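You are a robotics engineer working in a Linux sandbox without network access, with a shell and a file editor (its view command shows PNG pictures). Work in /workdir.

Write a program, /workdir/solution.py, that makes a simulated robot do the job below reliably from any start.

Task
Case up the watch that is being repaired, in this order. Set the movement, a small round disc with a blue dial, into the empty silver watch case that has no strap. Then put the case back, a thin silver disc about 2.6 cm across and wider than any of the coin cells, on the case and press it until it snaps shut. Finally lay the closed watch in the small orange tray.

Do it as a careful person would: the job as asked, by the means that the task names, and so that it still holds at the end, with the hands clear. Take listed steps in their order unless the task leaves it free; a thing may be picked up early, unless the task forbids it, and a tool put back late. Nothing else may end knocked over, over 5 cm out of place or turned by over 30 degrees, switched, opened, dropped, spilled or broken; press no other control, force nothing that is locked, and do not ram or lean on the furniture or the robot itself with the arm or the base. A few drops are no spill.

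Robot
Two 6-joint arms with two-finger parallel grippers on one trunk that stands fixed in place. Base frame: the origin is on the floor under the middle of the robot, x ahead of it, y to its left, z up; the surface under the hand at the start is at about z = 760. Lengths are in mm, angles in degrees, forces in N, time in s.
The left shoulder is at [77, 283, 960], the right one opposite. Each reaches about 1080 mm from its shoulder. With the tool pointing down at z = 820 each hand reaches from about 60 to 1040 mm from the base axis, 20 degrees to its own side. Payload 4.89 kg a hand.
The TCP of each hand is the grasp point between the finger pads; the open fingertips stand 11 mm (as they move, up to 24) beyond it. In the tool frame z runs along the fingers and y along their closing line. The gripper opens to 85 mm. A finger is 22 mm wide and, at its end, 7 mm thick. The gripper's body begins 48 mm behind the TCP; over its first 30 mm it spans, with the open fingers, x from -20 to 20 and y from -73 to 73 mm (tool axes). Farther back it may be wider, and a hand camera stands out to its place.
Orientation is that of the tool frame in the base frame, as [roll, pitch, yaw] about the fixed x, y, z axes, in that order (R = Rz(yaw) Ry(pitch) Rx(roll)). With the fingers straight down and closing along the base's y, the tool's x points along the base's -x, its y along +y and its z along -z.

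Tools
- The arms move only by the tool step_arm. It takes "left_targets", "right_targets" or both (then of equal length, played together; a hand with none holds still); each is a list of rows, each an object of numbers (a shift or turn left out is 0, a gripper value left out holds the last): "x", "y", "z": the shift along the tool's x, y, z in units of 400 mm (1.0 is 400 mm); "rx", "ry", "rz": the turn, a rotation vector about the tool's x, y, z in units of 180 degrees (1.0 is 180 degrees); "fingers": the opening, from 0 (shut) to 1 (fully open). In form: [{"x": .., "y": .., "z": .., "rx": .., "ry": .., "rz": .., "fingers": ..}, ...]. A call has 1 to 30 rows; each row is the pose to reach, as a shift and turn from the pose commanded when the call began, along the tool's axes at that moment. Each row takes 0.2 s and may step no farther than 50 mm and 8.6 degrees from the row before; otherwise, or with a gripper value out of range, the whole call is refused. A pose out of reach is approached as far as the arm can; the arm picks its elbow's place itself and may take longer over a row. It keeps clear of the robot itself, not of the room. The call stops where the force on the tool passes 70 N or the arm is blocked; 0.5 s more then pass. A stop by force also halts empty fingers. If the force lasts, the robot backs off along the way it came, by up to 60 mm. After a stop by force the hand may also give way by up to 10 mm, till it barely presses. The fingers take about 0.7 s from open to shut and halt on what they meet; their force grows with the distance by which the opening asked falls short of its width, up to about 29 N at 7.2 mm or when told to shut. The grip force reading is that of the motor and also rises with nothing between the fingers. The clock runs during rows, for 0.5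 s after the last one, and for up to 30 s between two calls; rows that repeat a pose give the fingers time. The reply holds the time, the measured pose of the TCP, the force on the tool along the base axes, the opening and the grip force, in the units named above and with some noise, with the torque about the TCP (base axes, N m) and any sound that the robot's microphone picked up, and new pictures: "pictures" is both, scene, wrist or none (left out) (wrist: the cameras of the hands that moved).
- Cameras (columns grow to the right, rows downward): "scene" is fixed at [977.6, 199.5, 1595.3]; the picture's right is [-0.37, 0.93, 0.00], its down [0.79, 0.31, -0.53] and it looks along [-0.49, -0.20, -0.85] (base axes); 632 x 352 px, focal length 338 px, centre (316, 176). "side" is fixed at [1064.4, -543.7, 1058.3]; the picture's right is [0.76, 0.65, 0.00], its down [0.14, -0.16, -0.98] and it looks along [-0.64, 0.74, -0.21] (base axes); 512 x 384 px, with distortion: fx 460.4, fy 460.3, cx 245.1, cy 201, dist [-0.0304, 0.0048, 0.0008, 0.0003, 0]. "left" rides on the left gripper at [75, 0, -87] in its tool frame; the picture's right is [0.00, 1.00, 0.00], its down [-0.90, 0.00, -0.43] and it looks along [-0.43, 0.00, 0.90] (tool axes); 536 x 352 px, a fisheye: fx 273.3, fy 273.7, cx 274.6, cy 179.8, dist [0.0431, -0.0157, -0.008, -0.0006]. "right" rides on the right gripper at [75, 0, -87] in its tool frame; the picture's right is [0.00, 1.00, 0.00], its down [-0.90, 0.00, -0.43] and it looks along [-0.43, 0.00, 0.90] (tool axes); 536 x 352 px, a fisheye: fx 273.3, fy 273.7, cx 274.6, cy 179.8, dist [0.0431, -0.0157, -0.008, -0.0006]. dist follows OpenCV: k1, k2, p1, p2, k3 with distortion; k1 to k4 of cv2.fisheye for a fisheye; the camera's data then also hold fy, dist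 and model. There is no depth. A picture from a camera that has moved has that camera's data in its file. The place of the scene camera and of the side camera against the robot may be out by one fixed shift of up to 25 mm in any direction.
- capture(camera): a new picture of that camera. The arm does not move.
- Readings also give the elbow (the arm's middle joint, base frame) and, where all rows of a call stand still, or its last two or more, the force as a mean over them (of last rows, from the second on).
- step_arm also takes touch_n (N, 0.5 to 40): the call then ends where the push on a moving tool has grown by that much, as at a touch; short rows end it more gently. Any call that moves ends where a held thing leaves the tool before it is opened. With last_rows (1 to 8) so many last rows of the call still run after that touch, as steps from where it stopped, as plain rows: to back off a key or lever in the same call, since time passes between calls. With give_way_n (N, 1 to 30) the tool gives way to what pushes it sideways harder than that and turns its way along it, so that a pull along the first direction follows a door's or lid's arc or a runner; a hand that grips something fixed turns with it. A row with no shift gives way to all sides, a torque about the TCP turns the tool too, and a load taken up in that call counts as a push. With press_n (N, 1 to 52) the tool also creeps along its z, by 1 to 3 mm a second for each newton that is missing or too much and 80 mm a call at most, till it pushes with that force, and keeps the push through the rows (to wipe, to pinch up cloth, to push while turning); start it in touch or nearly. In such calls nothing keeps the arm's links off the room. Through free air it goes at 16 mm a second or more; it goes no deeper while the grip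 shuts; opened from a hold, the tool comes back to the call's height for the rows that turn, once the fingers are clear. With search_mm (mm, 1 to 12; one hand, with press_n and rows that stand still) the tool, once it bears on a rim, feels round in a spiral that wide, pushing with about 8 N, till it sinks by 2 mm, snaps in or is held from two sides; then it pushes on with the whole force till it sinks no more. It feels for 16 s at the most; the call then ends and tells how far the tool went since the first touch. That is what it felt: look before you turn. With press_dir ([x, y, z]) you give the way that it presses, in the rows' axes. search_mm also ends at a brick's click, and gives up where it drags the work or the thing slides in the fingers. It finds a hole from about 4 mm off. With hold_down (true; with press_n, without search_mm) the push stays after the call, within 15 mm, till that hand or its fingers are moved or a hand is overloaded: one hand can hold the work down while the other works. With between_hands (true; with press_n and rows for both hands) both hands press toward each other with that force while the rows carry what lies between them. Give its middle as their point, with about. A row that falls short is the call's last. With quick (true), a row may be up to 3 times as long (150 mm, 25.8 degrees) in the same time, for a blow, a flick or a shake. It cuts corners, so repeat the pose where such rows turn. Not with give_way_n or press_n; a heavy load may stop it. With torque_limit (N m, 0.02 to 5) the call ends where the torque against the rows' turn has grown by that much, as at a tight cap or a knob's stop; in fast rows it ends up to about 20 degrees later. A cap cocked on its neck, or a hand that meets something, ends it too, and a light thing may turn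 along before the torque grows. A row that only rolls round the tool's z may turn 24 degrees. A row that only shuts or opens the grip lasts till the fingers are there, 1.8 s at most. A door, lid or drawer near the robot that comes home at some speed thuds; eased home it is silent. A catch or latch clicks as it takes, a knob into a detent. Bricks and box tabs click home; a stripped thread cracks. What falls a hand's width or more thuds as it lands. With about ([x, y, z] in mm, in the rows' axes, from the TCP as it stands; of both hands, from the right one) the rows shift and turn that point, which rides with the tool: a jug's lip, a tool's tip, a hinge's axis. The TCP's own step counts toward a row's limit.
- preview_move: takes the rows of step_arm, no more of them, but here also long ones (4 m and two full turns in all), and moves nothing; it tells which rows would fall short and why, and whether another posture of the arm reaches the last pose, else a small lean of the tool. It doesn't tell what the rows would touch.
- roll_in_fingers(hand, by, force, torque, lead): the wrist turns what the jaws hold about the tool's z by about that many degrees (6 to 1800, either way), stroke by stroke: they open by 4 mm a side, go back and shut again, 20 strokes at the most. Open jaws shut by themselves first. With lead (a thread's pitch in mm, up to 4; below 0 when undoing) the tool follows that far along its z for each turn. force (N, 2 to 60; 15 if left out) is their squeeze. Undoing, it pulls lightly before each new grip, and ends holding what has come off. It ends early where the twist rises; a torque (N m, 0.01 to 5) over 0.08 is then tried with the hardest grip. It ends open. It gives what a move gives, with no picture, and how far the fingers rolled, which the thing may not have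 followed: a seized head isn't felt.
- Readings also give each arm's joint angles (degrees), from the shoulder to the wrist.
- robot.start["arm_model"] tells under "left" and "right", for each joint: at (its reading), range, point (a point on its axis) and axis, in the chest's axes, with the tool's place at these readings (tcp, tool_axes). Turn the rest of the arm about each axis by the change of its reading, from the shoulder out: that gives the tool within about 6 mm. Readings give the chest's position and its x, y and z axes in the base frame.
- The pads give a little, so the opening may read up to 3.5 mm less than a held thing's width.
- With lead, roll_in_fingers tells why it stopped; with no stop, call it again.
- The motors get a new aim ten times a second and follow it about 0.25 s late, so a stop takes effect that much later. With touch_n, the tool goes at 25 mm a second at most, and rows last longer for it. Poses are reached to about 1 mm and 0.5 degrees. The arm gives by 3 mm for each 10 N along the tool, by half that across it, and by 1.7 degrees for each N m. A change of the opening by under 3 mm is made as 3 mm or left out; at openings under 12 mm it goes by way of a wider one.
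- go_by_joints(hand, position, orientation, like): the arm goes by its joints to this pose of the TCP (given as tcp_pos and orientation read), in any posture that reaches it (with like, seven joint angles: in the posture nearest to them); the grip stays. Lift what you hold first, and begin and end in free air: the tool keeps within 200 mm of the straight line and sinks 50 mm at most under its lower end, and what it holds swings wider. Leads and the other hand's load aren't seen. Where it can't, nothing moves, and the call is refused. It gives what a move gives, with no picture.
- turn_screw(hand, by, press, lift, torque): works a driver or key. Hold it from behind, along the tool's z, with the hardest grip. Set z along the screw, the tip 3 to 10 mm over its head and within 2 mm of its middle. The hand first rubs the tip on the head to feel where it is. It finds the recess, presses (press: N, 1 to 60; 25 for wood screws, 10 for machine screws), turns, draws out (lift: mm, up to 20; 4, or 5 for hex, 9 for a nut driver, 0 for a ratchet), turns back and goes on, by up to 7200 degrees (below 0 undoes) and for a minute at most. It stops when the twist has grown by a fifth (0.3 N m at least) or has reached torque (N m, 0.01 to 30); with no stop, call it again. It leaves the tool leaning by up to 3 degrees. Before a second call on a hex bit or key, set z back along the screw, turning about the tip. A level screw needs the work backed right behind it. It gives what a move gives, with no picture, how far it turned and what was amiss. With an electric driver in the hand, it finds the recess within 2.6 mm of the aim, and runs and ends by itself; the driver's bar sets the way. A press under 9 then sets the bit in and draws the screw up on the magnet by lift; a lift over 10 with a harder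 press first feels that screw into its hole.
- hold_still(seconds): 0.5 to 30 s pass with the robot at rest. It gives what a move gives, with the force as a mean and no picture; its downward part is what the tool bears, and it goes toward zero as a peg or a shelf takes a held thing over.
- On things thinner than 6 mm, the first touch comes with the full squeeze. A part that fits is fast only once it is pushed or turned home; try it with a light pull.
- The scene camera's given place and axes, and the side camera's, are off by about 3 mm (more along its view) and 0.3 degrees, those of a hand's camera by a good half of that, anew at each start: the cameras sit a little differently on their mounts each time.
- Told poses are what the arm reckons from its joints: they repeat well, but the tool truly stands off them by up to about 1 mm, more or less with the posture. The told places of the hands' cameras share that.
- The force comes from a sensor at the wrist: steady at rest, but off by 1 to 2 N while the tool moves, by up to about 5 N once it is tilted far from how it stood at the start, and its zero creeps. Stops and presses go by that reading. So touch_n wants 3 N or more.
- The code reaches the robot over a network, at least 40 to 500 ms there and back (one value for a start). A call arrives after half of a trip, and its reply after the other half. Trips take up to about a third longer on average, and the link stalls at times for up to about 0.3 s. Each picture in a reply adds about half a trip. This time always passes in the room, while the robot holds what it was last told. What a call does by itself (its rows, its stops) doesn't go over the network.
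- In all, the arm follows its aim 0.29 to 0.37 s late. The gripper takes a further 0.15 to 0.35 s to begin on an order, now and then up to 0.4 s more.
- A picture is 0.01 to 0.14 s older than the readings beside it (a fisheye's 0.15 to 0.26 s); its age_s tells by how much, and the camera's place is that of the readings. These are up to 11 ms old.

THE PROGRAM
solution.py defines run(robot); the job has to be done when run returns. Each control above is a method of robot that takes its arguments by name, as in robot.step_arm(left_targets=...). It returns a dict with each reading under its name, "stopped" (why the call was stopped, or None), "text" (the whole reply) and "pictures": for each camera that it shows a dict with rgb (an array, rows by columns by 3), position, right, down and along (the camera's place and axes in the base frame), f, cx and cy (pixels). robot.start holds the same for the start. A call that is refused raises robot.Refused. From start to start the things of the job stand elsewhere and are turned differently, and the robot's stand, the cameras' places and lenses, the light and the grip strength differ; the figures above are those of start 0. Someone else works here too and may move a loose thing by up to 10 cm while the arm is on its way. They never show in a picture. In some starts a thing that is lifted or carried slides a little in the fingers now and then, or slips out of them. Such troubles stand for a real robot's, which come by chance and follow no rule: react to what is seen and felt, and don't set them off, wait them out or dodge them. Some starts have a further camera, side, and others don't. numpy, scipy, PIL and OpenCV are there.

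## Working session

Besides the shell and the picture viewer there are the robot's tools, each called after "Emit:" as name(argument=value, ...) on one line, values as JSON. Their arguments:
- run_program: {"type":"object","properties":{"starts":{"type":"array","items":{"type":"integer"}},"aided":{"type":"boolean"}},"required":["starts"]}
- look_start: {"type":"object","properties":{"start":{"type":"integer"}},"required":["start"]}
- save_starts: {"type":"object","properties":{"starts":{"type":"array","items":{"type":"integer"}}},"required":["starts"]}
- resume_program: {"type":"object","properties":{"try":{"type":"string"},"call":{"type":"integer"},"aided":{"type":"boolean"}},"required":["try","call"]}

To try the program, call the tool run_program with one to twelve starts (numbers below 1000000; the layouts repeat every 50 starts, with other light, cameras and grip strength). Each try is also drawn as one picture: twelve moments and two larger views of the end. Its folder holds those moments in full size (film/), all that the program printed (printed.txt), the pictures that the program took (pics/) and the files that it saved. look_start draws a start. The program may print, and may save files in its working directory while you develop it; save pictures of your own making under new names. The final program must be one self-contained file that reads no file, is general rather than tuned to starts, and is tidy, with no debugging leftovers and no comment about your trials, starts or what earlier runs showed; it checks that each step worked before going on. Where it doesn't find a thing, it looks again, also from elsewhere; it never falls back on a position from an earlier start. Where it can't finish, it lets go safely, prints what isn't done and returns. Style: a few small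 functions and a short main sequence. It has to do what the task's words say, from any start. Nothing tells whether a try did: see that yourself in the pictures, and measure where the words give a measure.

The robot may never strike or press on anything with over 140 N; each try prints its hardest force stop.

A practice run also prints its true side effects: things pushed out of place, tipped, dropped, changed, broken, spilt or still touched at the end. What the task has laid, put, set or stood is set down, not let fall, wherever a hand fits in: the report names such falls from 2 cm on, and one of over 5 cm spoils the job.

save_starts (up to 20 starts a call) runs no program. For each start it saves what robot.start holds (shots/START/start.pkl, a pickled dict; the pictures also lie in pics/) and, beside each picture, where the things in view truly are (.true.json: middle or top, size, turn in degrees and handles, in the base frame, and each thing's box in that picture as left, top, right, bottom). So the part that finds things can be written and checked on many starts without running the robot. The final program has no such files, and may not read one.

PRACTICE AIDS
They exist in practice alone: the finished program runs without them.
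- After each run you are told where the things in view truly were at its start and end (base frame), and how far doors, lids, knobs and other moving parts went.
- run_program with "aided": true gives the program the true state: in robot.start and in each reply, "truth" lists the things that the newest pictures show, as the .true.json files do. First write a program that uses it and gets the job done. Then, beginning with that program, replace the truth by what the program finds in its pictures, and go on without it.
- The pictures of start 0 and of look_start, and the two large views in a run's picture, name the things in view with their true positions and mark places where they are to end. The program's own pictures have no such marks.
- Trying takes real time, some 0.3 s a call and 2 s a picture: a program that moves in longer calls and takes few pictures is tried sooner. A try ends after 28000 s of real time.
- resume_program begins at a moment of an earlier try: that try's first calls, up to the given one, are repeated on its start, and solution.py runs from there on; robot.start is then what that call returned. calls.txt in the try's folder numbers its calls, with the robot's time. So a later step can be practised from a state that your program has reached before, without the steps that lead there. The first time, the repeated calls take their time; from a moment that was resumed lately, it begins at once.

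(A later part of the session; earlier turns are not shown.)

Emit:
resume_program(try="024_start26", call=227, aided=true)

```text
start 26: the program ran to its end; ended at 412 s after 39 calls; force stops 0; side effects: none; picture: runs/025_start26/film.png
truly, at the start (base frame, mm): watch movement middle [806.0, 3.0, 762.0], turned 72.0 degrees; watch case well top [341.0, 214.0, 763.0], turned -33.0 degrees; watch case middle [341.0, 214.0, 763.0], turned 45.0 degrees; orange parts tray top [424.0, -360.0, 763.0], turned -94.0 degrees; lid middle [515.0, -425.0, 970.0], turned 90.0 degrees; press lever middle [738.0, 217.0, 850.0], turned to 0.0 degrees (shut -59.0, open 7.0); mobile phone middle [761.0, 179.0, 826.0], turned 51.0 degrees; press ram middle [705.0, 174.0, 801.0], slid to 0.0 (shut -14.0, open 2.0); case press middle [719.0, 191.0, 808.0], turned 52.0 degrees; lid middle [816.0, 389.0, 968.0], turned 70.0 degrees; cell box lid middle [656.0, 166.0, 781.0], turned to -0.0 degrees (shut 0.0, open 150.0); worn strap middle [673.0, 328.0, 761.0], turned -9.0 degrees; worn strap end middle [693.0, 325.0, 761.0], turned to -0.0 degrees (shut -70.0, open 70.0); parts bag middle [732.0, 289.0, 765.0], its own corners [[758.0, 275.0, 763.0], [756.0, 308.0, 765.0], [708.0, 304.0, 766.0], [709.0, 272.0, 767.0]], 100% lying open; cell box middle [656.0, 166.0, 770.0], turned 82.0 degrees; spare movement middle [737.0, 289.0, 762.0], turned 91.0 degrees
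truly, at the end (base frame, mm): watch movement middle [337.0, 209.0, 765.0], turned 176.0 degrees; watch case well top [337.0, 209.0, 763.0], turned -27.0 degrees; watch case middle [337.0, 209.0, 763.0], turned 51.0 degrees; orange parts tray top [424.0, -360.0, 763.0], turned -94.0 degrees; case back middle [337.0, 209.0, 768.0], turned 57.0 degrees; black cap middle [366.0, 169.0, 765.0], turned 90.0 degrees; blue watch short strap middle [518.0, 227.0, 762.0], turned to -0.0 degrees (shut -100.0, open 35.0); stopped watch middle [520.0, 280.0, 765.0], turned 176.0 degrees; blue watch long strap middle [526.0, 344.0, 762.0], turned to -0.1 degrees (shut -100.0, open 35.0); long spring bar middle [533.0, 35.0, 765.0], turned 130.0 degrees; long spring bar middle [544.0, 35.0, 765.0], turned 116.0 degrees; bar box lid middle [529.0, 0.0, 777.0], turned to -0.0 degrees (shut 0.0, open 170.0); spring bar box middle [528.0, 0.0, 768.0], turned 90.0 degrees; heart mirror middle [646.0, 101.0, 773.0], turned 90.0 degrees; cell box lid middle [656.0, 166.0, 781.0], turned to -0.0 degrees (shut 0.0, open 150.0); cell box middle [656.0, 166.0, 770.0], turned 82.0 degrees
truly, parts that move: press lever turns from -59 (shut) to 7 (open) degrees: 0 at the start, 0 to 0 on the way, 0 at the end; press ram slides from -14 (shut) to 2 (open) mm: 0 at the start, 0 to 0 on the way, 0 at the end; cell box lid turns from 0 (shut) to 150 (open) degrees: -0 at the start, -0 to -0 on the way, -0 at the end; worn strap end turns from -70 (shut) to 70 (open) degrees: -0 at the start, -0 to -0 on the way, -0 at the end; clove pack lid turns from 0 (shut) to 130 (open) degrees: 0 at the start, 0 to 0 on the way, 0 at the end; mint pack lid turns from 0 (shut) to 130 (open) degrees: -0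 at the start, -0 to -0 on the way, -0 at the end; buckle strap end turns from -100 (shut) to 100 (open) degrees: -0.3 at the start, -0.3 to -0.3 on the way, -0.3 at the end; black watch long strap turns from -100 (shut) to 35 (open) degrees: -0.3 at the start, -0.3 to -0.3 on the way, -0.3 at the end
([ -0.1,  -0.9, -21.2]), 46.0, 0) 
go [ 381.2 -184.   807.9] w 27.4 F 40.3 (array([ -2.2,  -3. , -20.9]), 48.0, 0) 
go [340.4 215.  807.4] w 27.4 F 39.5 (array([ -4.4,  -5. , -21.4]), 49.0, 1) 
go [ 381.9 -184.4  808.8] w 27.4 F 39.5 (array([ -3.9,  -4.6, -20.8]), 49.0, 1) 
go [339.5 215.2 806.8] w 27.4 F 40.0 (array([ -5.5,  -6.2, -24.8]), 50.0, 0) 
go [ 382.3 -184.2  809.7] w 27.4 F 39.4 (array([ -5.3,  -6.8, -24.7]), 50.0, 0) 
go [339.5 215.7 806.1] w 27.4 F 39.3 (array([ -5.5,  -6.7, -25.1]), 51.0, 0) 
go [ 382.2 -184.5  809.2] w 27.4 F 40.3 (array([ -5.2,  -6.5, -25.2]), 51.0, 0) 
go [339.1 215.4 807.6] w 27.4 F 39.5 (array([ -5.1,  -6.4, -24.6]), 51.0, 0) 
open [341.6 215.2 788.4] w 38.0 F 0.0 (array([ -5.6,  -6.2, -25.4]), 51.0, 0) 
grip 2 [340.2 215.8 784.2] w 27.0 F 40.2 (array([ -5.2,  -5.8, -21.2]), 50.0, 0) 
up [340.8 215.7 792.7] w 27.0 F 39.8 (array([ -4.8,  -6.7, -20.7]), 50.0, 0) 
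go [ 381.3 -183.9  808.3] w 27.0 F 40.1 (array([ -5.3,  -6.1, -20.3]), 50.0, 0) 
go [339.6 215.  807.1] w 27.4 F 39.5 (array([ -5.6,  -6. , -23.1]), 51.0, 0) 
go [ 381.7 -184.5  809.3] w 27.4 F 39.7 (array([ -4.7,  -6.5, -23.3]), 51.0, 0) 
go [339.8 215.3 807.2] w 27.4 F 39.6 (array([ -4.8,  -6.3, -23.2]), 51.0, 0) 
go [ 381.8 -184.7  808.5] w 27.4 F 39.4 (array([ -5.8,  -6.3, -24.5]), 51.0, 0) 
go [339.5 215.7 807.3] w 27.4 F 40.2 (array([ -5.5,  -6.7, -24.3]), 51.0, 0) 
go [ 381.3 -184.8  809. ] w 27.4 F 39.4 (array([ -5.3,  -6.2, -25. ]), 51.0, 0) 
go [339.3 215.9 807. ] w 27.4 F 39.2 (array([ -5.3,  -6.9, -25. ]), 51.0, 0) 
open [341.5 215.4 788. ] w 38.0 F 0.1 (array([ -5.5,  -6.4, -25. ]), 51.0, 0) 
grip 0 [340.7 215.6 783.9] w 27.0 F 40.2 (array([ -4.7,  -6.6, -20.9]), 50.0, 0) 
up [340.9 215.6 791.1] w 27.0 F 39.4 (array([ -4.9,  -6.6, -21.1]), 50.0, 0) 
go [ 381.6 -184.4  809.3] w 27.0 F 39.6 (array([ -5.6,  -6.6, -20.3]), 50.0, 0) 
go [338.8 215.5 806.1] w 27.4 F 39.8 (array([ -4.8,  -6.5, -25.1]), 51.0, 0) 
go [ 383.  -184.3  809.7] w 27.4 F 40.0 (array([ -5. ,  -6.7, -24.7]), 51.0, 0) 
go [339.3 214.8 807. ] w 27.4 F 39.9 (array([ -5.3,  -6.8, -25. ]), 51.0, 0) 
go [ 381.8 -184.3  808.3] w 27.4 F 39.9 (array([ -4.8,  -6.7, -24.3]), 51.0, 0) 
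go [339.5 215.6 807.6] w 27.4 F 39.5 (array([ -5.5,  -6.6, -24.6]), 51.0, 0) 
go [ 382.3 -184.   808.4] w 27.4 F 39.6 (array([ -5.3,  -7. , -24.4]), 51.0, 0) 
go [339.1 215.3 807.5] w 27.4 F 40.1 (array([ -5.1,  -6.3, -24.5]), 51.0, 0) 
open [342.  215.3 788.1] w 38.0 F 0.0 (array([ -5. ,  -6.3, -25.1]), 51.0, 0)
```

```bash
cd /workdir; ls; cat sol.py
```

```text
core.py
crop.py
data.py
dbg.py
dbgq.py
exp.py
exp_aided.py
fix.pkl
geo.py
kp.py
lib0.py
lib1.py
main0.py
mont.py
pics
runs
shots
sn.py
sol.py
solution.py
spy.py
start0
t1.py
t10.py
t11.py
t12.py
t13.py
t14.py
t15.py
t16.py
t17.py
t2.py
t3.py
t3w.py
t4.py
t5.py
t6.py
t7.py
t8.py
t9.py
v
vis.py
x1.py
"""Case up a watch: movement into the case, back pressed shut, closed watch into the orange tray."""
from collections import namedtuple
from functools import cached_property

import cv2
import numpy as np
from scipy import ndimage, optimize, spatial
from scipy.spatial.transform import Rotation

TABLE = 760.0
TRAVEL = 1060.0                     # at this height of the TCP the hand clears everything on the bench
TIP = 24.3                          # the nearly shut fingertips stand this far beyond the TCP
FINGER_ROW = 200                    # the fingers show below this row of a hand camera's picture
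WOOD = np.array([150, 120, 95])     # pictures are balanced so that the table has this colour
UP = np.array([0.0, 0.0, 1.0])
YAWS = np.arange(-95, 96, 5)
# The hand as boxes in the tool's axes: middle along x, half sizes along x and y, underside above the fingertips.
HAND_BOXES = np.array([[0, 11, 26, 0], [0, 20, 58, 30], [0, 42, 42, 68], [75, 35, 45, 100], [-50, 20, 40, 100]])

# A thing as seen from above: its outline, the heights at which that may lie, and the coolness of its middle.
Part = namedtuple('Part', 'name radius heights coolness bore lugs opening', defaults=(0, False, None))
MOVEMENT = Part('movement', 10.6, (763, 776), (0.48, 2), opening=26)
BACK = Part('case back', 13.15, (770.5, 761), (0.2, 0.6), opening=34)
EMPTY_CASE = Part('empty case', 13.5, (765.5,), (-0.2, 0.3), bore=10, lugs=True)
FILLED_CASE = Part('case with the movement', 13.5, (765.5,), (0.48, 2), lugs=True)
WATCH = Part('closed watch', 13.6, (765.5,), (0.2, 0.65), lugs=True, opening=38)
TRAY = Part('orange tray', None, (777,), None)
TRAY_SIDES = np.array([60, 70])

Sight = namedtuple('Sight', 'centre yaw view')


class Trouble(Exception):
    """A step went wrong and may be tried again."""


# Geometry and colour

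def heading(yaw):
    return np.array([np.cos(np.radians(yaw)), np.sin(np.radians(yaw))])


def skew(yaw, axis):
    """The angle between two lines."""
    return abs((yaw - axis + 90) % 180 - 90)


def level(centre, z, along, across, yaw=0):
    """A level grid of points; its rows step along the heading and its columns across it."""
    a, b = np.meshgrid(along, across, indexing='ij')
    flat = np.asarray(centre[:2]) + a[..., None] * heading(yaw) + b[..., None] * heading(yaw + 90)
    return np.dstack([flat, np.full(a.shape, z)])


def square(centre, z, half, step):
    ticks = np.arange(-half, half + step / 2, step)
    return level(centre, z, ticks, ticks)


def rings(centre, z, radii):
    """Points on level circles; rows go round in steps of 4 degrees and columns outward."""
    x, y = heading(np.arange(90) * 4)[..., None] * radii
    return np.dstack([centre[0] + x, centre[1] + y, np.full_like(x, z)])


def blur(image, sigma):
    return cv2.GaussianBlur(np.asarray(image, np.float32), (0, 0), sigma)


def shrunk(mask, size):
    return cv2.erode(mask.astype(np.uint8), np.ones((size, size)))


def coolness(colours):
    """About 0 for the table, 0.3 for steel, more for blue and below 0 for orange."""
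    def tint(rgb):
        return np.log((0.75 * rgb[..., 0] + 0.25 * rgb[..., 1] + 8) / (rgb[..., 2] + 8))
    return (tint(WOOD) - tint(colours)).astype(np.float32)


def strangeness(colours):
    """How unlike bare wood each colour is."""
    brightness = np.log((colours.mean(-1) + 5) / WOOD.mean())
    return np.maximum(np.abs(coolness(colours)) - 0.08, 0) + np.maximum(np.abs(brightness) - 0.35, 0)


# Pictures

class View:
    """A hand camera's picture; fix is the turn (degrees) and shift (mm) that correct its told place."""

    def __init__(self, picture, fix):
        self.picture = picture
        told = np.column_stack([picture['right'], picture['down'], picture['along']])
        self.axes = told @ Rotation.from_rotvec(fix[:3], degrees=True).as_matrix()
        self.eye = np.asarray(picture['position']) + told @ fix[3:]

    def raw(self, points, rows=FINGER_ROW):
        """The picture's colours at the points, and which of them show above the given row."""
        p = self.picture
        x, y, z = np.moveaxis((points - self.eye) @ self.axes, -1, 0)
        r = np.hypot(x, y) + 1e-9
        angle = np.minimum(np.arctan2(r, z), 1.3)
        bent = angle * (1 + sum(k * angle ** (2 * i + 2) for i, k in enumerate(p['dist'])))
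        u, v = np.float32(p['cx'] + p['f'] * bent * x / r), np.float32(p['cy'] + p['fy'] * bent * y / r)
        colours = cv2.remap(p['rgb'].astype(np.float32), u, v, cv2.INTER_CUBIC, borderMode=cv2.BORDER_REPLICATE)
        return np.clip(colours, 0, 255), (bent < 1) & (u > 1) & (u < p['rgb'].shape[1] - 2) & (v > 1) & (v < rows)

    @cached_property
    def balance(self):
        """The gains that turn the commonest colour on the table into WOOD."""
        colours, seen = self.raw(square(self.eye + 60 * self.axes[:, 2], TABLE, 180, 3))
        colours, cool = colours[seen], coolness(colours[seen])
        common = np.ones(len(cool), bool)
        for _ in range(8):
            common = np.abs(cool - np.quantile(cool[common], 0.5, method='lower')) < 0.12
        return WOOD / np.maximum(np.median(colours[common], 0), 1)

    def colours(self, points, rows=FINGER_ROW):
        colours, seen = self.raw(points, rows)
        return colours * self.balance, seen

    def on_table(self, rays):
        """Where rays, given in the camera's axes, meet the table."""
        rays = rays @ self.axes.T
        return self.eye[:2] + rays[:, :2] * (TABLE - self.eye[2]) / rays[:, 2:]


def grain(colours):
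    """Fine texture as a grey picture, free of light and shade."""
    grey = np.log(colours.mean(-1) + 10)
    fine = blur(grey, 0.8) - blur(grey, 5)
    return np.clip(128 + 45 * fine / np.sqrt(blur(fine ** 2, 12) + 1e-4), 0, 255).astype(np.uint8)


def grain_matches(first, second, step=0.6):
    """Rays of two views that meet the same specks of the table."""
    plane = square(first.eye + [30, 0, 0], TABLE, 110, step)
    (a, in_a), (b, in_b) = first.raw(plane), second.raw(plane)
    specks = cv2.goodFeaturesToTrack(grain(a), 300, 0.01, 8, mask=shrunk(in_a & in_b, 25), blockSize=15)
    if specks is None:
        return np.zeros((2, 0, 3))
    moved, found, error = cv2.calcOpticalFlowPyrLK(grain(a), grain(b), specks, None, winSize=(25, 25), maxLevel=2)
    good = (found[:, 0] == 1) & (error[:, 0] < 25)
    return [(plane[0, 0] + step * np.c_[cells[good, 0, ::-1], np.zeros(good.sum())] - view.eye) @ view.axes
            for cells, view in ((specks, first), (moved, second))]


def fit_camera(pictures):
    """The small correction under which the table's grain lies in the same place in all pictures."""
    def gaps(fix):
        apart = [View(pictures[0], fix).on_table(a) - View(picture, fix).on_table(b)
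                 for picture, (a, b) in zip(pictures[1:], matches)]
        return np.r_[np.vstack(apart).ravel(), np.tile(fix / [4, 4, 4, 30, 30, 50], 30)]

    fix = np.zeros(6)
    for _ in range(2):
        matches = [grain_matches(View(pictures[0], fix), View(picture, fix)) for picture in pictures[1:]]
        fix = optimize.least_squares(gaps, fix, loss='cauchy', f_scale=0.2).x
    return fix


def raised_points(first, second, step=1.5, depths=80):
    """Points above the table, by stereo from two views taken at the same height."""
    way = (second.eye - first.eye)[:2]
    plane = level(first.eye + [60, 0, 0], TABLE - 15, np.arange(-400 - depths * step, 400, step),
                  np.arange(-400, 400, step), np.degrees(np.arctan2(way[1], way[0]))).swapaxes(0, 1)
    (a, in_a), (b, in_b) = first.raw(plane, FINGER_ROW + 15), second.raw(plane, FINGER_ROW + 15)
    b = np.clip(b * a[in_a & in_b].mean(0) / b[in_a & in_b].mean(0), 0, 255)
    matcher = cv2.StereoSGBM_create(0, depths, 5, P1=600, P2=2400, disp12MaxDiff=1, uniquenessRatio=15,
                                    speckleWindowSize=60, speckleRange=1)
    shift = matcher.compute(a.astype(np.uint8, order='C'), b.astype(np.uint8, order='C')) / 16
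    partner = np.clip(np.arange(shift.shape[1]) - np.rint(shift).astype(int), 0, shift.shape[1] - 1)
    textured = np.abs(np.gradient(blur(a.mean(-1), 0.8), axis=1)) > 2.5
    good = (shift > 0) & textured & (shrunk(in_a, 7) & np.take_along_axis(shrunk(in_b, 7), partner, 1) > 0)
    share = shift[good] / (shift[good] + np.linalg.norm(way) / step)
    points = plane[good] + share[:, None] * (first.eye - plane[good])
    return np.unique(np.rint(points[points[:, 2] > TABLE + 12] / 3), axis=0) * 3


def find_obstacles(sweeps):
    """The highest point of each column on which two pairs of views agree. Tall things may reach out of view."""
    clouds = [raised_points(*pair) for views in sweeps for pair in zip(views, views[1:])]
    points = np.vstack(clouds)
    votes = sum(np.isfinite(spatial.KDTree(cloud).query(points, distance_upper_bound=5)[0]) for cloud in clouds)
    points = points[votes >= 2]
    points = points[np.argsort(-points[:, 2])]
    points[points[:, 2] > TABLE + 145, 2] = TRAVEL - 60
    return points[np.unique(np.rint(points[:, :2] / 6), axis=0, return_index=True)[1]]


def mosaic(views, z):
    """Points of the bench, a millimetre apart, and their colours blended from the views most nearly above."""
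    plane = level([0, 0], z, np.arange(220, 1000), np.arange(-520, 520))
    weights = np.full(plane.shape[:2] + (1,), 1e-5)
    total = weights * WOOD
    for view in views:
        near = np.abs(plane[:, 0, 0] - view.eye[0] - 90) < 190
        if near.any():
            colours, seen = view.colours(plane[near])
            distance = np.linalg.norm(plane[near][..., :2] - view.eye[:2] - [30, 0], axis=-1)
            weight = (seen * np.exp(-(distance / 130) ** 2))[..., None]
            total[near] += weight * colours
            weights[near] += weight
    return plane, total / weights


def discs(plane, colours, part):
    """The places in a mosaic that look like the part, the best first."""
    def mean(image, kernel):
        return cv2.filter2D(image, -1, np.float32(kernel / window.sum()))

    size = int(part.radius) + 12
    radius = np.hypot(*np.mgrid[-size:size + 1, -size:size + 1])
    window = radius <= size
    shape = blur((radius >= part.bore) & (radius < part.radius), 1.5)
    shape = (shape - shape[window].mean()) * window / shape[window].std()
    cool = coolness(colours)
    score = mean(cool, shape) / np.sqrt(mean(cool ** 2, window) - mean(cool, window) ** 2 + 0.03 ** 2)
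    middle = blur(cool, 4)
    score[(middle < part.coolness[0]) | (middle > part.coolness[1])] = 0
    peaks = (score > 0.4) & (score == ndimage.maximum_filter(score, 41))
    return list(plane[peaks][np.argsort(-score[peaks]), :2])


def candidates(views, part):
    plane, colours = mosaic(views, part.heights[0])
    if part is TRAY:
        return [centre for centre, _ in tray_outlines(plane, colours)][:1]
    return discs(plane, colours, part)


def fit_circle(view, guess, z, radius, reach, arcs=None):
    """Centre and radius of the outline of a grey or blue disc, and the share of that outline that was seen.

    With arcs, the yaw of the hand that holds the disc, only the edge between the fingers is used.
    """
    step = 0.1
    radii = radius + np.arange(-reach - 2, reach + 2, step)
    angles = np.arange(90) * 4
    used = np.ones(90, bool) if arcs is None else skew(angles, arcs) < 48
    basis = np.c_[heading(angles).T, np.ones(90)][used]
    centre = np.array(guess[:2], float)
    for span, stride in ((reach, 0.3), (0.6, 0.15)):
        colours, seen = view.colours(rings(centre, z, radii), FINGER_ROW + (0 if arcs is None else 100))
        warmth = colours @ [0.75, 0.25, -0.95]
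        edge = ndimage.gaussian_filter(warmth, (1, 3), order=(0, 1), mode=('wrap', 'nearest')) * seen / step
        edge = edge[used] / max(np.median(warmth[used, -10:]), 20)
        shifts = np.arange(-span, span + 0.01, stride)
        trials = np.stack(np.meshgrid(shifts, shifts, [-0.15, 0, 0.15]), -1).reshape(-1, 3)
        index = np.clip(np.rint((radius + trials @ basis.T - radii[0]) / step).astype(int), 0, len(radii) - 1)
        best = trials[np.minimum(edge, 0.5)[np.arange(len(basis)), index].mean(1).argmax()]
        near = np.maximum(edge, 0) ** 2 * (np.abs(radii - radius - (basis @ best)[:, None]) < 1.2)
        found = near @ radii / (near.sum(1) + 1e-9) - radius
        weight = np.minimum(np.sqrt(near.max(1)) / 0.4, 1)
        fit = optimize.least_squares(lambda q: weight * (basis @ q - found), best, loss='cauchy', f_scale=0.15).x
        centre = centre + fit[:2]
    return centre, radius + fit[2], np.mean((np.abs(basis @ fit - found) < 0.35) & (weight > 0.3))


def recognise(view, part, guess, reach):
    """The middle of the part's top, if a disc of its size and colour lies near the guess."""
    for z in part.heights:
        centre, radius, share = fit_circle(view, guess, z, part.radius, reach)
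        middle = np.median(coolness(view.colours(square(centre, z, 5, 0.5))[0]))
        if share > 0.45 and abs(radius - part.radius) < 0.6 and part.coolness[0] < middle < part.coolness[1]:
            return np.r_[centre, z]


def lug_axis(view, centre):
    """The direction in which a case's two pairs of lugs point."""
    def contrast(yaw):
        colours, _ = view.colours(level(centre, TABLE + 4, np.r_[-17.5:-14:0.5, 14.5:18:0.5],
                                        [-10.5, -7.5, -6.5, -3.5, 3.5, 6.5, 7.5, 10.5], yaw))
        return coolness(colours).mean(0) @ [-1, 1, 1, -1, -1, 1, 1, -1]
    return max(range(-90, 90, 2), key=contrast)


def tray_outlines(plane, colours):
    """Middles of the orange patches shaped like the tray, with the direction of their short sides, the best first."""
    cool = blur(coolness(colours), 1.5)
    found = []
    for limit in (-0.2, -0.35, -0.55):
        for cells in cv2.findContours(np.uint8(cool < limit), cv2.RETR_EXTERNAL, cv2.CHAIN_APPROX_NONE)[0]:
            outline = np.float32(plane[cells[:, 0, 1], cells[:, 0, 0], :2])
            centre, sides, yaw = cv2.minAreaRect(outline)
            misfit = np.abs(np.sort(sides) - TRAY_SIDES).max()
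            if misfit < 9 and cv2.contourArea(outline) > 0.84 * np.prod(sides):
                found.append((misfit, centre, yaw + 90 * (sides[0] > sides[1])))
    return [(np.array(centre), yaw) for _, centre, yaw in sorted(found)]


def finger_clutter(view, centre, part, yaw):
    """How much lies where the open fingers would come down beside the part."""
    beside = np.arange(part.radius + 2.5, part.opening / 2 + 10, 0.5)
    colours, seen = view.colours(level(centre, TABLE, np.arange(-13, 13.1, 0.5), np.r_[-beside, beside], yaw))
    return np.where(seen, strangeness(colours), 0.02).mean()
< truncated lines 343-397 >
...          count = int(np.ceil(max(np.linalg.norm(way[:3]) / pace, abs(way[3]) / 8, 1)))
            path = [way * min(i / count, 1) for i in range(1, count + rest + 1)]
            stopped = self.step(path[:30], **options)
            if stopped or len(path) <= 30:
                return stopped

    def rise(self, z, pace=45.0):
        for _ in range(3):
            if self.place[2] < z - 2:
                self.go([*self.place[:2], z], pace=pace)

    def fly(self, place, yaw):
        """Goes over the things on the bench to the place, or to the lowest safe height above it."""
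        place = self.within_reach([*place[:2], max(place[2], self.bench.safe_height([*place[:2], yaw]))])
        corners, height = self.bench.route(self, np.r_[place[:2], yaw])
        height = max(height, place[2], self.place[2])
        self.rise(height)
        for *corner, turn in corners:
            self.go([*corner, height], turn)
        if height > place[2] + 2 and self.go(place, touch_n=6):
            raise Trouble(f'something is in the way of the {self.side} hand')

    def settle(self, place):
        """Comes down on the place again and again until the joints' stickiness leaves little error."""
        self.go(place + 3 * UP, pace=10)
        self.go(place, pace=1, rest=2)
        for attempt in range(15):
            error = place - self.place
            if np.linalg.norm(error * [1, 1, 0.6]) < 0.25 + 0.02 * attempt:
                break
            self.step([[*(0.6 * error + lift * UP), 0] for lift in (3, 3, 2, 1, 0, 0, 0)])

    def touch(self, spot, start, lowest):
        """Feels straight down between two heights of the fingertips; returns their height at the touch."""
        self.go([*spot[:2], max(self.place[2], start + TIP)], pace=10)
        if not self.go([*spot[:2], start + TIP], pace=5, touch_n=4):
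            self.go([*spot[:2], start + TIP], rest=1)
            if not self.go([*spot[:2], lowest + TIP], pace=0.5, touch_n=3):
                raise Trouble('the fingers found nothing under them')
        return self.place[2] + 0.3 * max(self.read('force')[2], 0) - TIP

    def grip(self, opening):
        self.step([np.zeros(4)], fingers=opening)
        return self.read('width')

    def release(self):
        self.load = None
        self.grip(self.read('width') + 4.5)
        self.go(self.place + 12 * UP, pace=3)

    def look(self, place, yaw, past=0):
        """A picture from the place, or from so far past it that the camera is more nearly above it."""
        place = np.r_[place[:2] + past * heading(yaw), place[2]]
        self.fly(place, yaw)
        self.step(np.zeros((3, 4)))
        return View(self.robot.capture(camera=self.side)['pictures'][self.side], self.fix)

    def sweep(self, xs, y, z):
        """Pictures along a zigzag."""
        return [self.look([x, y + 35 * self.sign * (i % 2), z], 0) for i, x in enumerate(xs)]

    def calibrate(self):
        """Corrects the camera's told place from pictures of bare table."""
        spot = np.r_[self.bench.clear_spot(self) + [45, 0], TABLE]
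        poses = (([0, 0, 70], 0), ([0, 0, 70], -60), ([0, 0, 70], 60), ([-50, 0, 70], 0), ([0, 50, 70], 0),
                 ([-30, 30, 45], 0), ([-20, 0, 140], 0))
        self.fix = fit_camera([self.look(spot + shift, yaw).picture for shift, yaw in poses])

    def park(self):
        self.rise(TRAVEL)
        self.go([330, 680 * self.sign, TRAVEL + 40], 0)


class Bench:
    """What is known of the table: where the parts were last seen, and what stands in the hands' way."""

    def __init__(self, robot):
        self.hands = [Hand(robot, side, self) for side in ('right', 'left')]
        self.hand = self.hands[1]
        self.obstacles = np.zeros((0, 3))
        self.places = {}
        self.views = []
        self.surveys = 0

    def switch_to(self, hand):
        if hand is not self.hand:
            self.hand.park()
            self.hand = hand

    def survey(self):
        """Both hands picture their halves of the bench, each time along other lines."""
        for hand in self.hands:
            hand.rise(TRAVEL)
        sweeps = []
        for hand in sorted(self.hands, key=lambda hand: hand is self.hand):
            self.switch_to(hand)
            line = hand.sign * (160, 90, 260)[self.surveys % 3]
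            sweeps.append(hand.sweep(range(860, 250, -50), line, TRAVEL))
        self.surveys += 1
        self.views = sum(sweeps, [])
        self.obstacles = np.vstack([self.obstacles, find_obstacles(sweeps)])

    def where(self, part):
        """Where the part was last seen, else where the survey shows it."""
        while part not in self.places:
            found = candidates(self.views, part)
            if found:
                self.places[part] = found[0]
            elif self.surveys < 3:
                self.survey()
            else:
                raise Trouble(f'the {part.name} is nowhere to be seen')
        return self.places[part][:2]

    def guesses(self, part):
        """Where the part should be, then what looks like it nearby, then anywhere on the bench."""
        last = self.where(part)
        yield last
        views = self.hand.sweep(last[0] + np.array([-90, -10, 70, 150]), last[1], TABLE + 150)
        yield from [place for place in candidates(views, part) if np.linalg.norm(place - last) < 200][:2]
        self.survey()
        yield from candidates(self.views, part)[:3]

    def hand_for(self, *parts):
        """The hand that can well reach these parts, calibrated and with the other one out of its way."""
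        places = np.array([self.where(part) for part in parts])
        stretch = {hand: np.linalg.norm(places - hand.base, axis=1).max() for hand in self.hands}
        if not self.hand.load and stretch[self.hand] > 800:
            self.switch_to(min(stretch, key=stretch.get))
        if not self.hand.fix.any():
            self.hand.calibrate()
        return self.hand

    def clear_spot(self, hand):
        """The middle of the barest stretch of table close to the hand's side of the robot."""
        plane, colours = mosaic(self.views, TABLE)
        handy = (np.abs(plane[..., :2] - [400, 100 * hand.sign]) < [80, 220]).all(-1)
        return plane[handy][blur(strangeness(colours), 50)[handy].argmin(), :2]

    def safe_heights(self, pose, margin):
        """For each box of a hand at x, y and yaw, the TCP's height at which it would meet something."""
        away = self.obstacles[:, :2] - pose[:2]
        x, y = -away @ heading(pose[2]), away @ heading(pose[2] + 90)
        middle, half_x, half_y, underside = HAND_BOXES.T[..., None]
        under = (np.abs(x - middle) < half_x + margin) & (np.abs(y) < half_y + margin)
        return np.max(under * (self.obstacles[:, 2] - underside), axis=1, initial=TABLE) + TIP

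    def safe_height(self, pose):
        return self.safe_heights(pose, 12).max() + 12

    def route(self, hand, goal):
        """Poses that lead to the goal, straight or round a corner, and the height at which they can be flown."""
        def height(poses):
            legs = [np.linspace(a, b, 16) for a, b in zip([start, *poses], poses)]
            return max(self.safe_height(pose) for pose in np.vstack(legs))

        start = np.r_[hand.place[:2], hand.yaw]
        way = goal - start
        if np.linalg.norm(way[:2]) < 150:
            return [goal], height([goal])
        if not hand.load:
            return [goal], max(height([goal]), TABLE + 190)
        routes = [([goal], height([goal]), 0)]
        for share in (0.3, 0.5, 0.7):
            for aside in (-0.45, -0.3, -0.15, 0.15, 0.3, 0.45):
                corner = start + share * way + aside * np.r_[-way[1], way[0], 0]
                if corner[0] > 260 and np.linalg.norm(corner[:2] - hand.base) < 860:
                    routes.append(([corner, goal], height([corner, goal]), 50 * abs(aside)))
        return min(routes, key=lambda route: max(route[1], TABLE + 70) + route[2])[:2]

    def best_yaw(self, place, drawback=lambda yaw: 0):
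        """The yaw that leaves the hand most room at the place and when looking at it."""
        def cost(yaw):
            working = [self.safe_heights([*place[:2], yaw], margin) - TABLE - TIP for margin in (5, 20)]
            looking = self.safe_height([*(place[:2] + 40 * heading(yaw)), yaw])
            crowding = working[0].sum() + 0.3 * working[1].sum() + 0.3 * max(looking - TABLE - 60, 0)
            return crowding + drawback(yaw) + 0.02 * abs(yaw - self.hand.yaw)
        return min(YAWS, key=cost)


# Finding and moving the parts

def inspect_disc(hand, part, guess):
    """Two close looks; the second one from the yaw at which the hand is to work there."""
    view = hand.look([*guess, TABLE + 70], hand.bench.best_yaw(guess), past=25)
    centre = recognise(view, part, guess, 8)
    if centre is None:
        return None
    if part.lugs:
        axis = lug_axis(view, centre)
        yaw = hand.bench.best_yaw(centre, lambda yaw: (skew(yaw, axis) / 4) ** 2)
    else:
        yaw = hand.bench.best_yaw(centre, lambda yaw: 400 * finger_clutter(view, centre, part, yaw))
    view = hand.look([*centre[:2], TABLE + 48], yaw, past=40)
    centre = recognise(view, part, centre, 4)
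    return None if centre is None else Sight(centre, yaw, view)


def inspect_tray(hand, part, guess):
    view = hand.look([*guess, TABLE + 85], hand.bench.best_yaw(guess), past=45)
    plane = square(guess, part.heights[0], 90, 1)
    colours, seen = view.colours(plane)
    for centre, axis in tray_outlines(plane, np.where(seen[..., None], colours, WOOD)):
        return Sight(centre, hand.bench.best_yaw(centre, lambda yaw: (skew(yaw, axis) / 4) ** 2), view)


def find(hand, part):
    for guess in hand.bench.guesses(part):
        if np.linalg.norm(guess - hand.base) < 960:
            sight = (inspect_tray if part is TRAY else inspect_disc)(hand, part, guess)
            if sight:
                hand.bench.places[part] = sight.centre
                return sight
    raise Trouble(f'the {part.name} was not found')


def pick(hand, part):
    """Takes a disc by its edge, with the fingertips just below it or on what it lies on."""
    if hand.load is part:
        return
    hand.grip(part.opening)
    centre = find(hand, part).centre
    if np.linalg.norm(hand.within_reach(centre + TIP * UP)[:2] - centre[:2]) > 1:
        raise Trouble(f'the {part.name} is out of the {hand.side} hand\'s reach')
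    ground = hand.touch(centre, min(centre[2] + 2, TABLE + 6), TABLE - 5)
    lift = min(ground, TABLE) + centre[2] - TABLE - 3.5 - ground
    if lift > 1:
        hand.go([*centre[:2], ground + TIP + lift], pace=3, rest=2)
    if abs(hand.grip(0) - 2 * part.radius + 0.3) > 2:
        hand.grip(part.opening)
        raise Trouble(f'the fingers missed the {part.name}')
    hand.load, hand.hang = part, hand.place[2] - centre[2]
    hand.go(hand.place + 12 * UP, pace=3)


def put_on_case(hand, case):
    """Centres the held disc on the case, with the fingertips just over the rim, and lets go."""
    centre, yaw, view = find(hand, case)
    held, _, share = fit_circle(view, hand.place, hand.place[2] - hand.hang, hand.load.radius, 7, arcs=yaw)
    if share < 0.5:
        print(f'The {hand.load.name} is hard to make out between the fingers.')
    aim = centre[:2] - (held - hand.place[:2])
    rim = hand.touch(aim, TABLE + 12, TABLE + 3)
    hand.settle(np.r_[aim, rim + TIP + 0.7])
    hand.release()
    return centre, hand.look([*centre[:2], TABLE + 50], yaw, past=45)


# The job

def set_movement(bench):
    hand = bench.hand_for(MOVEMENT, EMPTY_CASE)
    pick(hand, MOVEMENT)
    case, view = put_on_case(hand, EMPTY_CASE)
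    bench.places[MOVEMENT] = bench.places[FILLED_CASE] = case
    dial, _, share = fit_circle(view, case, TABLE + 6, MOVEMENT.radius, 3)
    if recognise(view, FILLED_CASE, case, 3) is None or share < 0.4 or np.linalg.norm(dial - case[:2]) > 1.8:
        raise Trouble('the movement does not lie in the case')


def set_back(bench):
    hand = bench.hand_for(BACK, FILLED_CASE)
    pick(hand, BACK)
    case, view = put_on_case(hand, FILLED_CASE)
    bench.places[BACK] = bench.places[WATCH] = case
    outline = recognise(view, WATCH, case, 3)
    if outline is None or np.linalg.norm(outline - case) > 1.5:
        raise Trouble('the back does not lie on the case')


def press_until_snap(hand):
    """Raises the push in steps, to about 63 N at the most; tells whether the snap was heard."""
    for force in (20, 30, 38, 45, 52):
        hand.step(np.zeros((6, 4)), press_n=force)
        if 'snap' in hand.reply['text']:
            return True
    for _ in range(6):
        if hand.read('force')[2] < 60 and 'snap' not in hand.reply['text']:
            hand.step([[0, 0, -1, 0]] * 4, touch_n=20)
    return 'snap' in hand.reply['text']


def press_shut(bench):
    hand = bench.hand_for(WATCH)
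    hand.grip(0)
    centre = find(hand, WATCH).centre
    loose = hand.touch(centre, TABLE + 14, TABLE + 5)
    snapped = press_until_snap(hand)
    hand.rise(TABLE + 50, pace=5)
    if not snapped and hand.touch(centre, TABLE + 14, TABLE + 5) > loose - 0.6:
        raise Trouble('the back did not snap shut')


def lay_in_tray(bench):
    hand = bench.hand_for(WATCH, TRAY)
    pick(hand, WATCH)
    centre, yaw, _ = find(hand, TRAY)
    hand.fly([*centre, TABLE + 60], yaw)
    hand.touch(centre, TABLE + 10, TABLE - 3)
    hand.go(hand.place + 0.3 * UP)
    hand.release()
    bench.places[WATCH] = centre
    hand.rise(TABLE + 60, pace=10)
    centre, _, view = find(hand, TRAY)
    if coolness(view.colours(square(centre, TABLE + 9, 8, 1))[0]).mean() < 0:
        raise Trouble('the watch does not lie in the tray')


def persist(bench, step, attempts=6):
    """Tries a step until its own checks pass; tells whether they did."""
    for _ in range(attempts):
        try:
            step(bench)
            return True
        except Trouble as trouble:
            print(f'Trouble: {trouble}.')
            recover(bench.hand)
    return False


def recover(hand):
    try:
        hand.rise(TABLE + 70, pace=10)
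    except Trouble as trouble:
        print(f'Trouble: {trouble}.')


def stand_clear(bench):
    """Sets down what is still held, on bare table, and lifts the hand away."""
    hand = bench.hand
    if hand.load:
        spot = bench.clear_spot(hand)
        hand.fly([*spot, TABLE + 60], hand.yaw)
        hand.touch(spot, TABLE + 10, TABLE - 5)
        hand.release()
    hand.rise(TRAVEL)


def run(robot):
    bench = Bench(robot)
    steps = [(Bench.survey, 'surveying the bench'), (set_movement, 'setting the movement into the case'),
             (set_back, 'putting the back on'), (press_shut, 'pressing it shut'),
             (lay_in_tray, 'laying the watch in the tray')]
    while steps and persist(bench, steps[0][0]):
        steps.pop(0)
    persist(bench, stand_clear)
    print('Not done: ' + ', '.join(name for _, name in steps) + '.' if steps else 'The closed watch lies in the tray.')
```

```bash
cd /workdir; cat spy.py; cat x1.py; cat kp.py; ls runs
```

```text
# ---- development wrapper
import pickle, time
np.set_printoptions(precision=2, suppress=True, linewidth=200)
NAMES={'movement':'watch movement','case back':'case back','empty case':'watch case','case with the movement':'watch case','closed watch':'watch case','orange tray':'orange parts tray'}
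class Spy:
    def __init__(s,robot): s.r=robot;s.start=robot.start;s.Refused=robot.Refused;s.T={t['name']:t for t in robot.start.get('truth',[])};s.n=0;s.keep=[]
    def __getattr__(s,k):
        def f(**kw):
            r=getattr(s.r,k)(**kw);s.n+=1
            for t in r.get('truth',[]): s.T[t['name']]=t
            if k=='capture': s.keep.append((s.n,r['pictures'][kw['camera']],{n:s.T[n] for n in set(NAMES.values()) if n in s.T}))
            else:
                heard=[l for l in r['text'].split('\n') if l.startswith('heard')]
                if heard or (r['stopped'] and 'as was asked' not in r['stopped']): log('!!',str(r['stopped'])[:90],heard,r['left_tcp_pos'],r['right_tcp_pos'])
            return r
        return f
LOG=[]
def log(*a): LOG.append(' '.join(str(x) for x in (SPY.n,)+a))
def tr(n):
    t=SPY.T.get(n)
    return '' if not t else f"[{n[-6:]} {t.get('centre',t.get('top'))} y{t['yaw']} t{t.get('tilt')}]"
def wrap_fn(owner,name,fmt):
    old=owner[name] if isinstance(owner,dict) else getattr(owner,name)
    def new(*a,**k):
        r=old(*a,**k);m=fmt(r,*a,**k)
        if m: log(name,m)
        return r
    owner.__setitem__(name,new) if isinstance(owner,dict) else setattr(owner,name,new)
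G=globals()
wrap_fn(G,'fit_circle',lambda r,v,g,z,rad,reach,arcs=None:f"  z{z:.1f} R{rad} -> {r[0]} r{r[1]:.2f} sh{r[2]:.2f}"+(f" in hand {r[0]-g[:2]}" if arcs is not None else ''))
wrap_fn(G,'recognise',lambda r,v,p,g,reach:f"{p.name} {r} {tr(NAMES[p.name])}")
wrap_fn(G,'inspect_tray',lambda r,h,p,g:f"{r and (r.centre,r.yaw)} {tr(NAMES[p.name])}")
wrap_fn(G,'inspect_disc',lambda r,h,p,g:f"{h.side} {p.name} guess {g} yaw {r and r.yaw} hand {h.place}")
wrap_fn(G,'candidates',lambda r,v,p:f"{p.name} {len(v)} {np.array(r[:3]).tolist()}")
wrap_fn(G,'fit_camera',lambda r,p:f"{r}")
wrap_fn(G,'put_on_case',lambda r,h,c:' '.join(tr(n) for n in('watch case','watch movement','case back')))
wrap_fn(G,'pick',lambda r,h,p:f"{p.name} w{h.read('width')} hang {h.hang:.1f}")
wrap_fn(Hand,'touch',lambda r,h,s,a,b:f"{r:.2f} at {h.place}")
wrap_fn(Hand,'settle',lambda r,h,p:f"{h.place-p}")
wrap_fn(Bench,'route',lambda r,b,h,g:h.load and np.linalg.norm(g[:2]-h.place[:2])>150 and f"{np.array(r[0]).round().tolist()} z{r[1]:.0f}")
_step=Hand.step
def step(self,path,fingers=None,**o):
    r=_step(self,path,fingers,**o)
    if 'press_n' in o or o.get('touch_n')==20: log('press',o,self.read('force'),self.place)
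    return r
Hand.step=step
_print=print
def print(*a): log('PRINT',*a);_print(SPY.n,*a)
_run=run
def run(robot):
    global SPY
    SPY=Spy(robot);t=time.process_time()
    try: _run(SPY)
    finally:
        log('cpu',round(time.process_time()-t),*[tr(n) for n in set(NAMES.values())])
        open('log.txt','w').write('\n'.join(LOG)+'\n');pickle.dump(SPY.keep,open('keep.pkl','wb'))

np.set_printoptions(precision=1, suppress=True, linewidth=200)
class B: places={}
def run(robot):
    import sys
    h=Hand(robot,SIDE,B);T={}
    def rel(tag):
        for t in h.reply.get('truth',[]): T[t['name']]=t
        t=T.get('watch case')
        print(tag,h.place,'w',h.read('width'),'F',h.read('grasp_force'),t and (np.array(t['centre'])-h.place,t['yaw'],t['tilt']),(h.reply['stopped'] or '')[:70])
    p0=h.place
    for lift in LIFTS:
        h.go([*p0[:2],783+lift],pace=3,rest=2,pictures='wrist');h.grip(0);rel(f'grip {lift}')
        h.go(h.place+10*UP,pace=3,pictures='wrist');rel('up');ok=True
        for i in range(8):
            s=h.go([*(p0[:2]+[40,-400]*np.array(1-i%2)),808],h.yaw,pictures='none');rel('go')
            if s: ok=False;break
        if not ok:
            h.step(np.zeros((3,4)),pictures='wrist');rel('after');return
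        h.go([*p0[:2],783+lift+1],pace=3,rest=2);h.grip(38);rel('open')
import sys,pickle,cv2,numpy as np
# kp.py rundir x0,x1,y0,y1,scale,percol n1 n2 ...
K={n:p for n,p,T in pickle.load(open(f'runs/{sys.argv[1]}/keep.pkl','rb'))}
x0,x1,y0,y1,k,m=map(float,sys.argv[2].split(','));m=int(m);ims=[]
for t in sys.argv[3:]:
    im=cv2.resize(K[int(t)]['rgb'][int(y0):int(y1),int(x0):int(x1),::-1],None,fx=k,fy=k,interpolation=cv2.INTER_CUBIC);cv2.putText(im,t,(5,20),0,0.6,(0,255,255),2);ims.append(im)
while len(ims)%m: ims.append(ims[0]*0)
cv2.imwrite('v/a.png',np.vstack([np.hstack(ims[i:i+m]) for i in range(0,len(ims),m)]))
003_start3
004_start3
005_start3
006_start3
007_start3
008_start3
009_start3
010_start3
011_start3
012_start0
012_start13
012_start17
012_start20
012_start26
012_start28
012_start35
012_start8
013_start3
014_start3
015_start3
016_start3
017_start3
018_start3
019_start3
020_start3
021_start0
021_start1
021_start2
021_start4
021_start5
021_start6
022_start10
022_start15
022_start18
022_start20
022_start21
022_start32
022_start36
022_start39
022_start7
022_start9
023_start3
024_start10
024_start13
024_start17
024_start20
024_start26
024_start35
024_start4
024_start54
025_start26
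```

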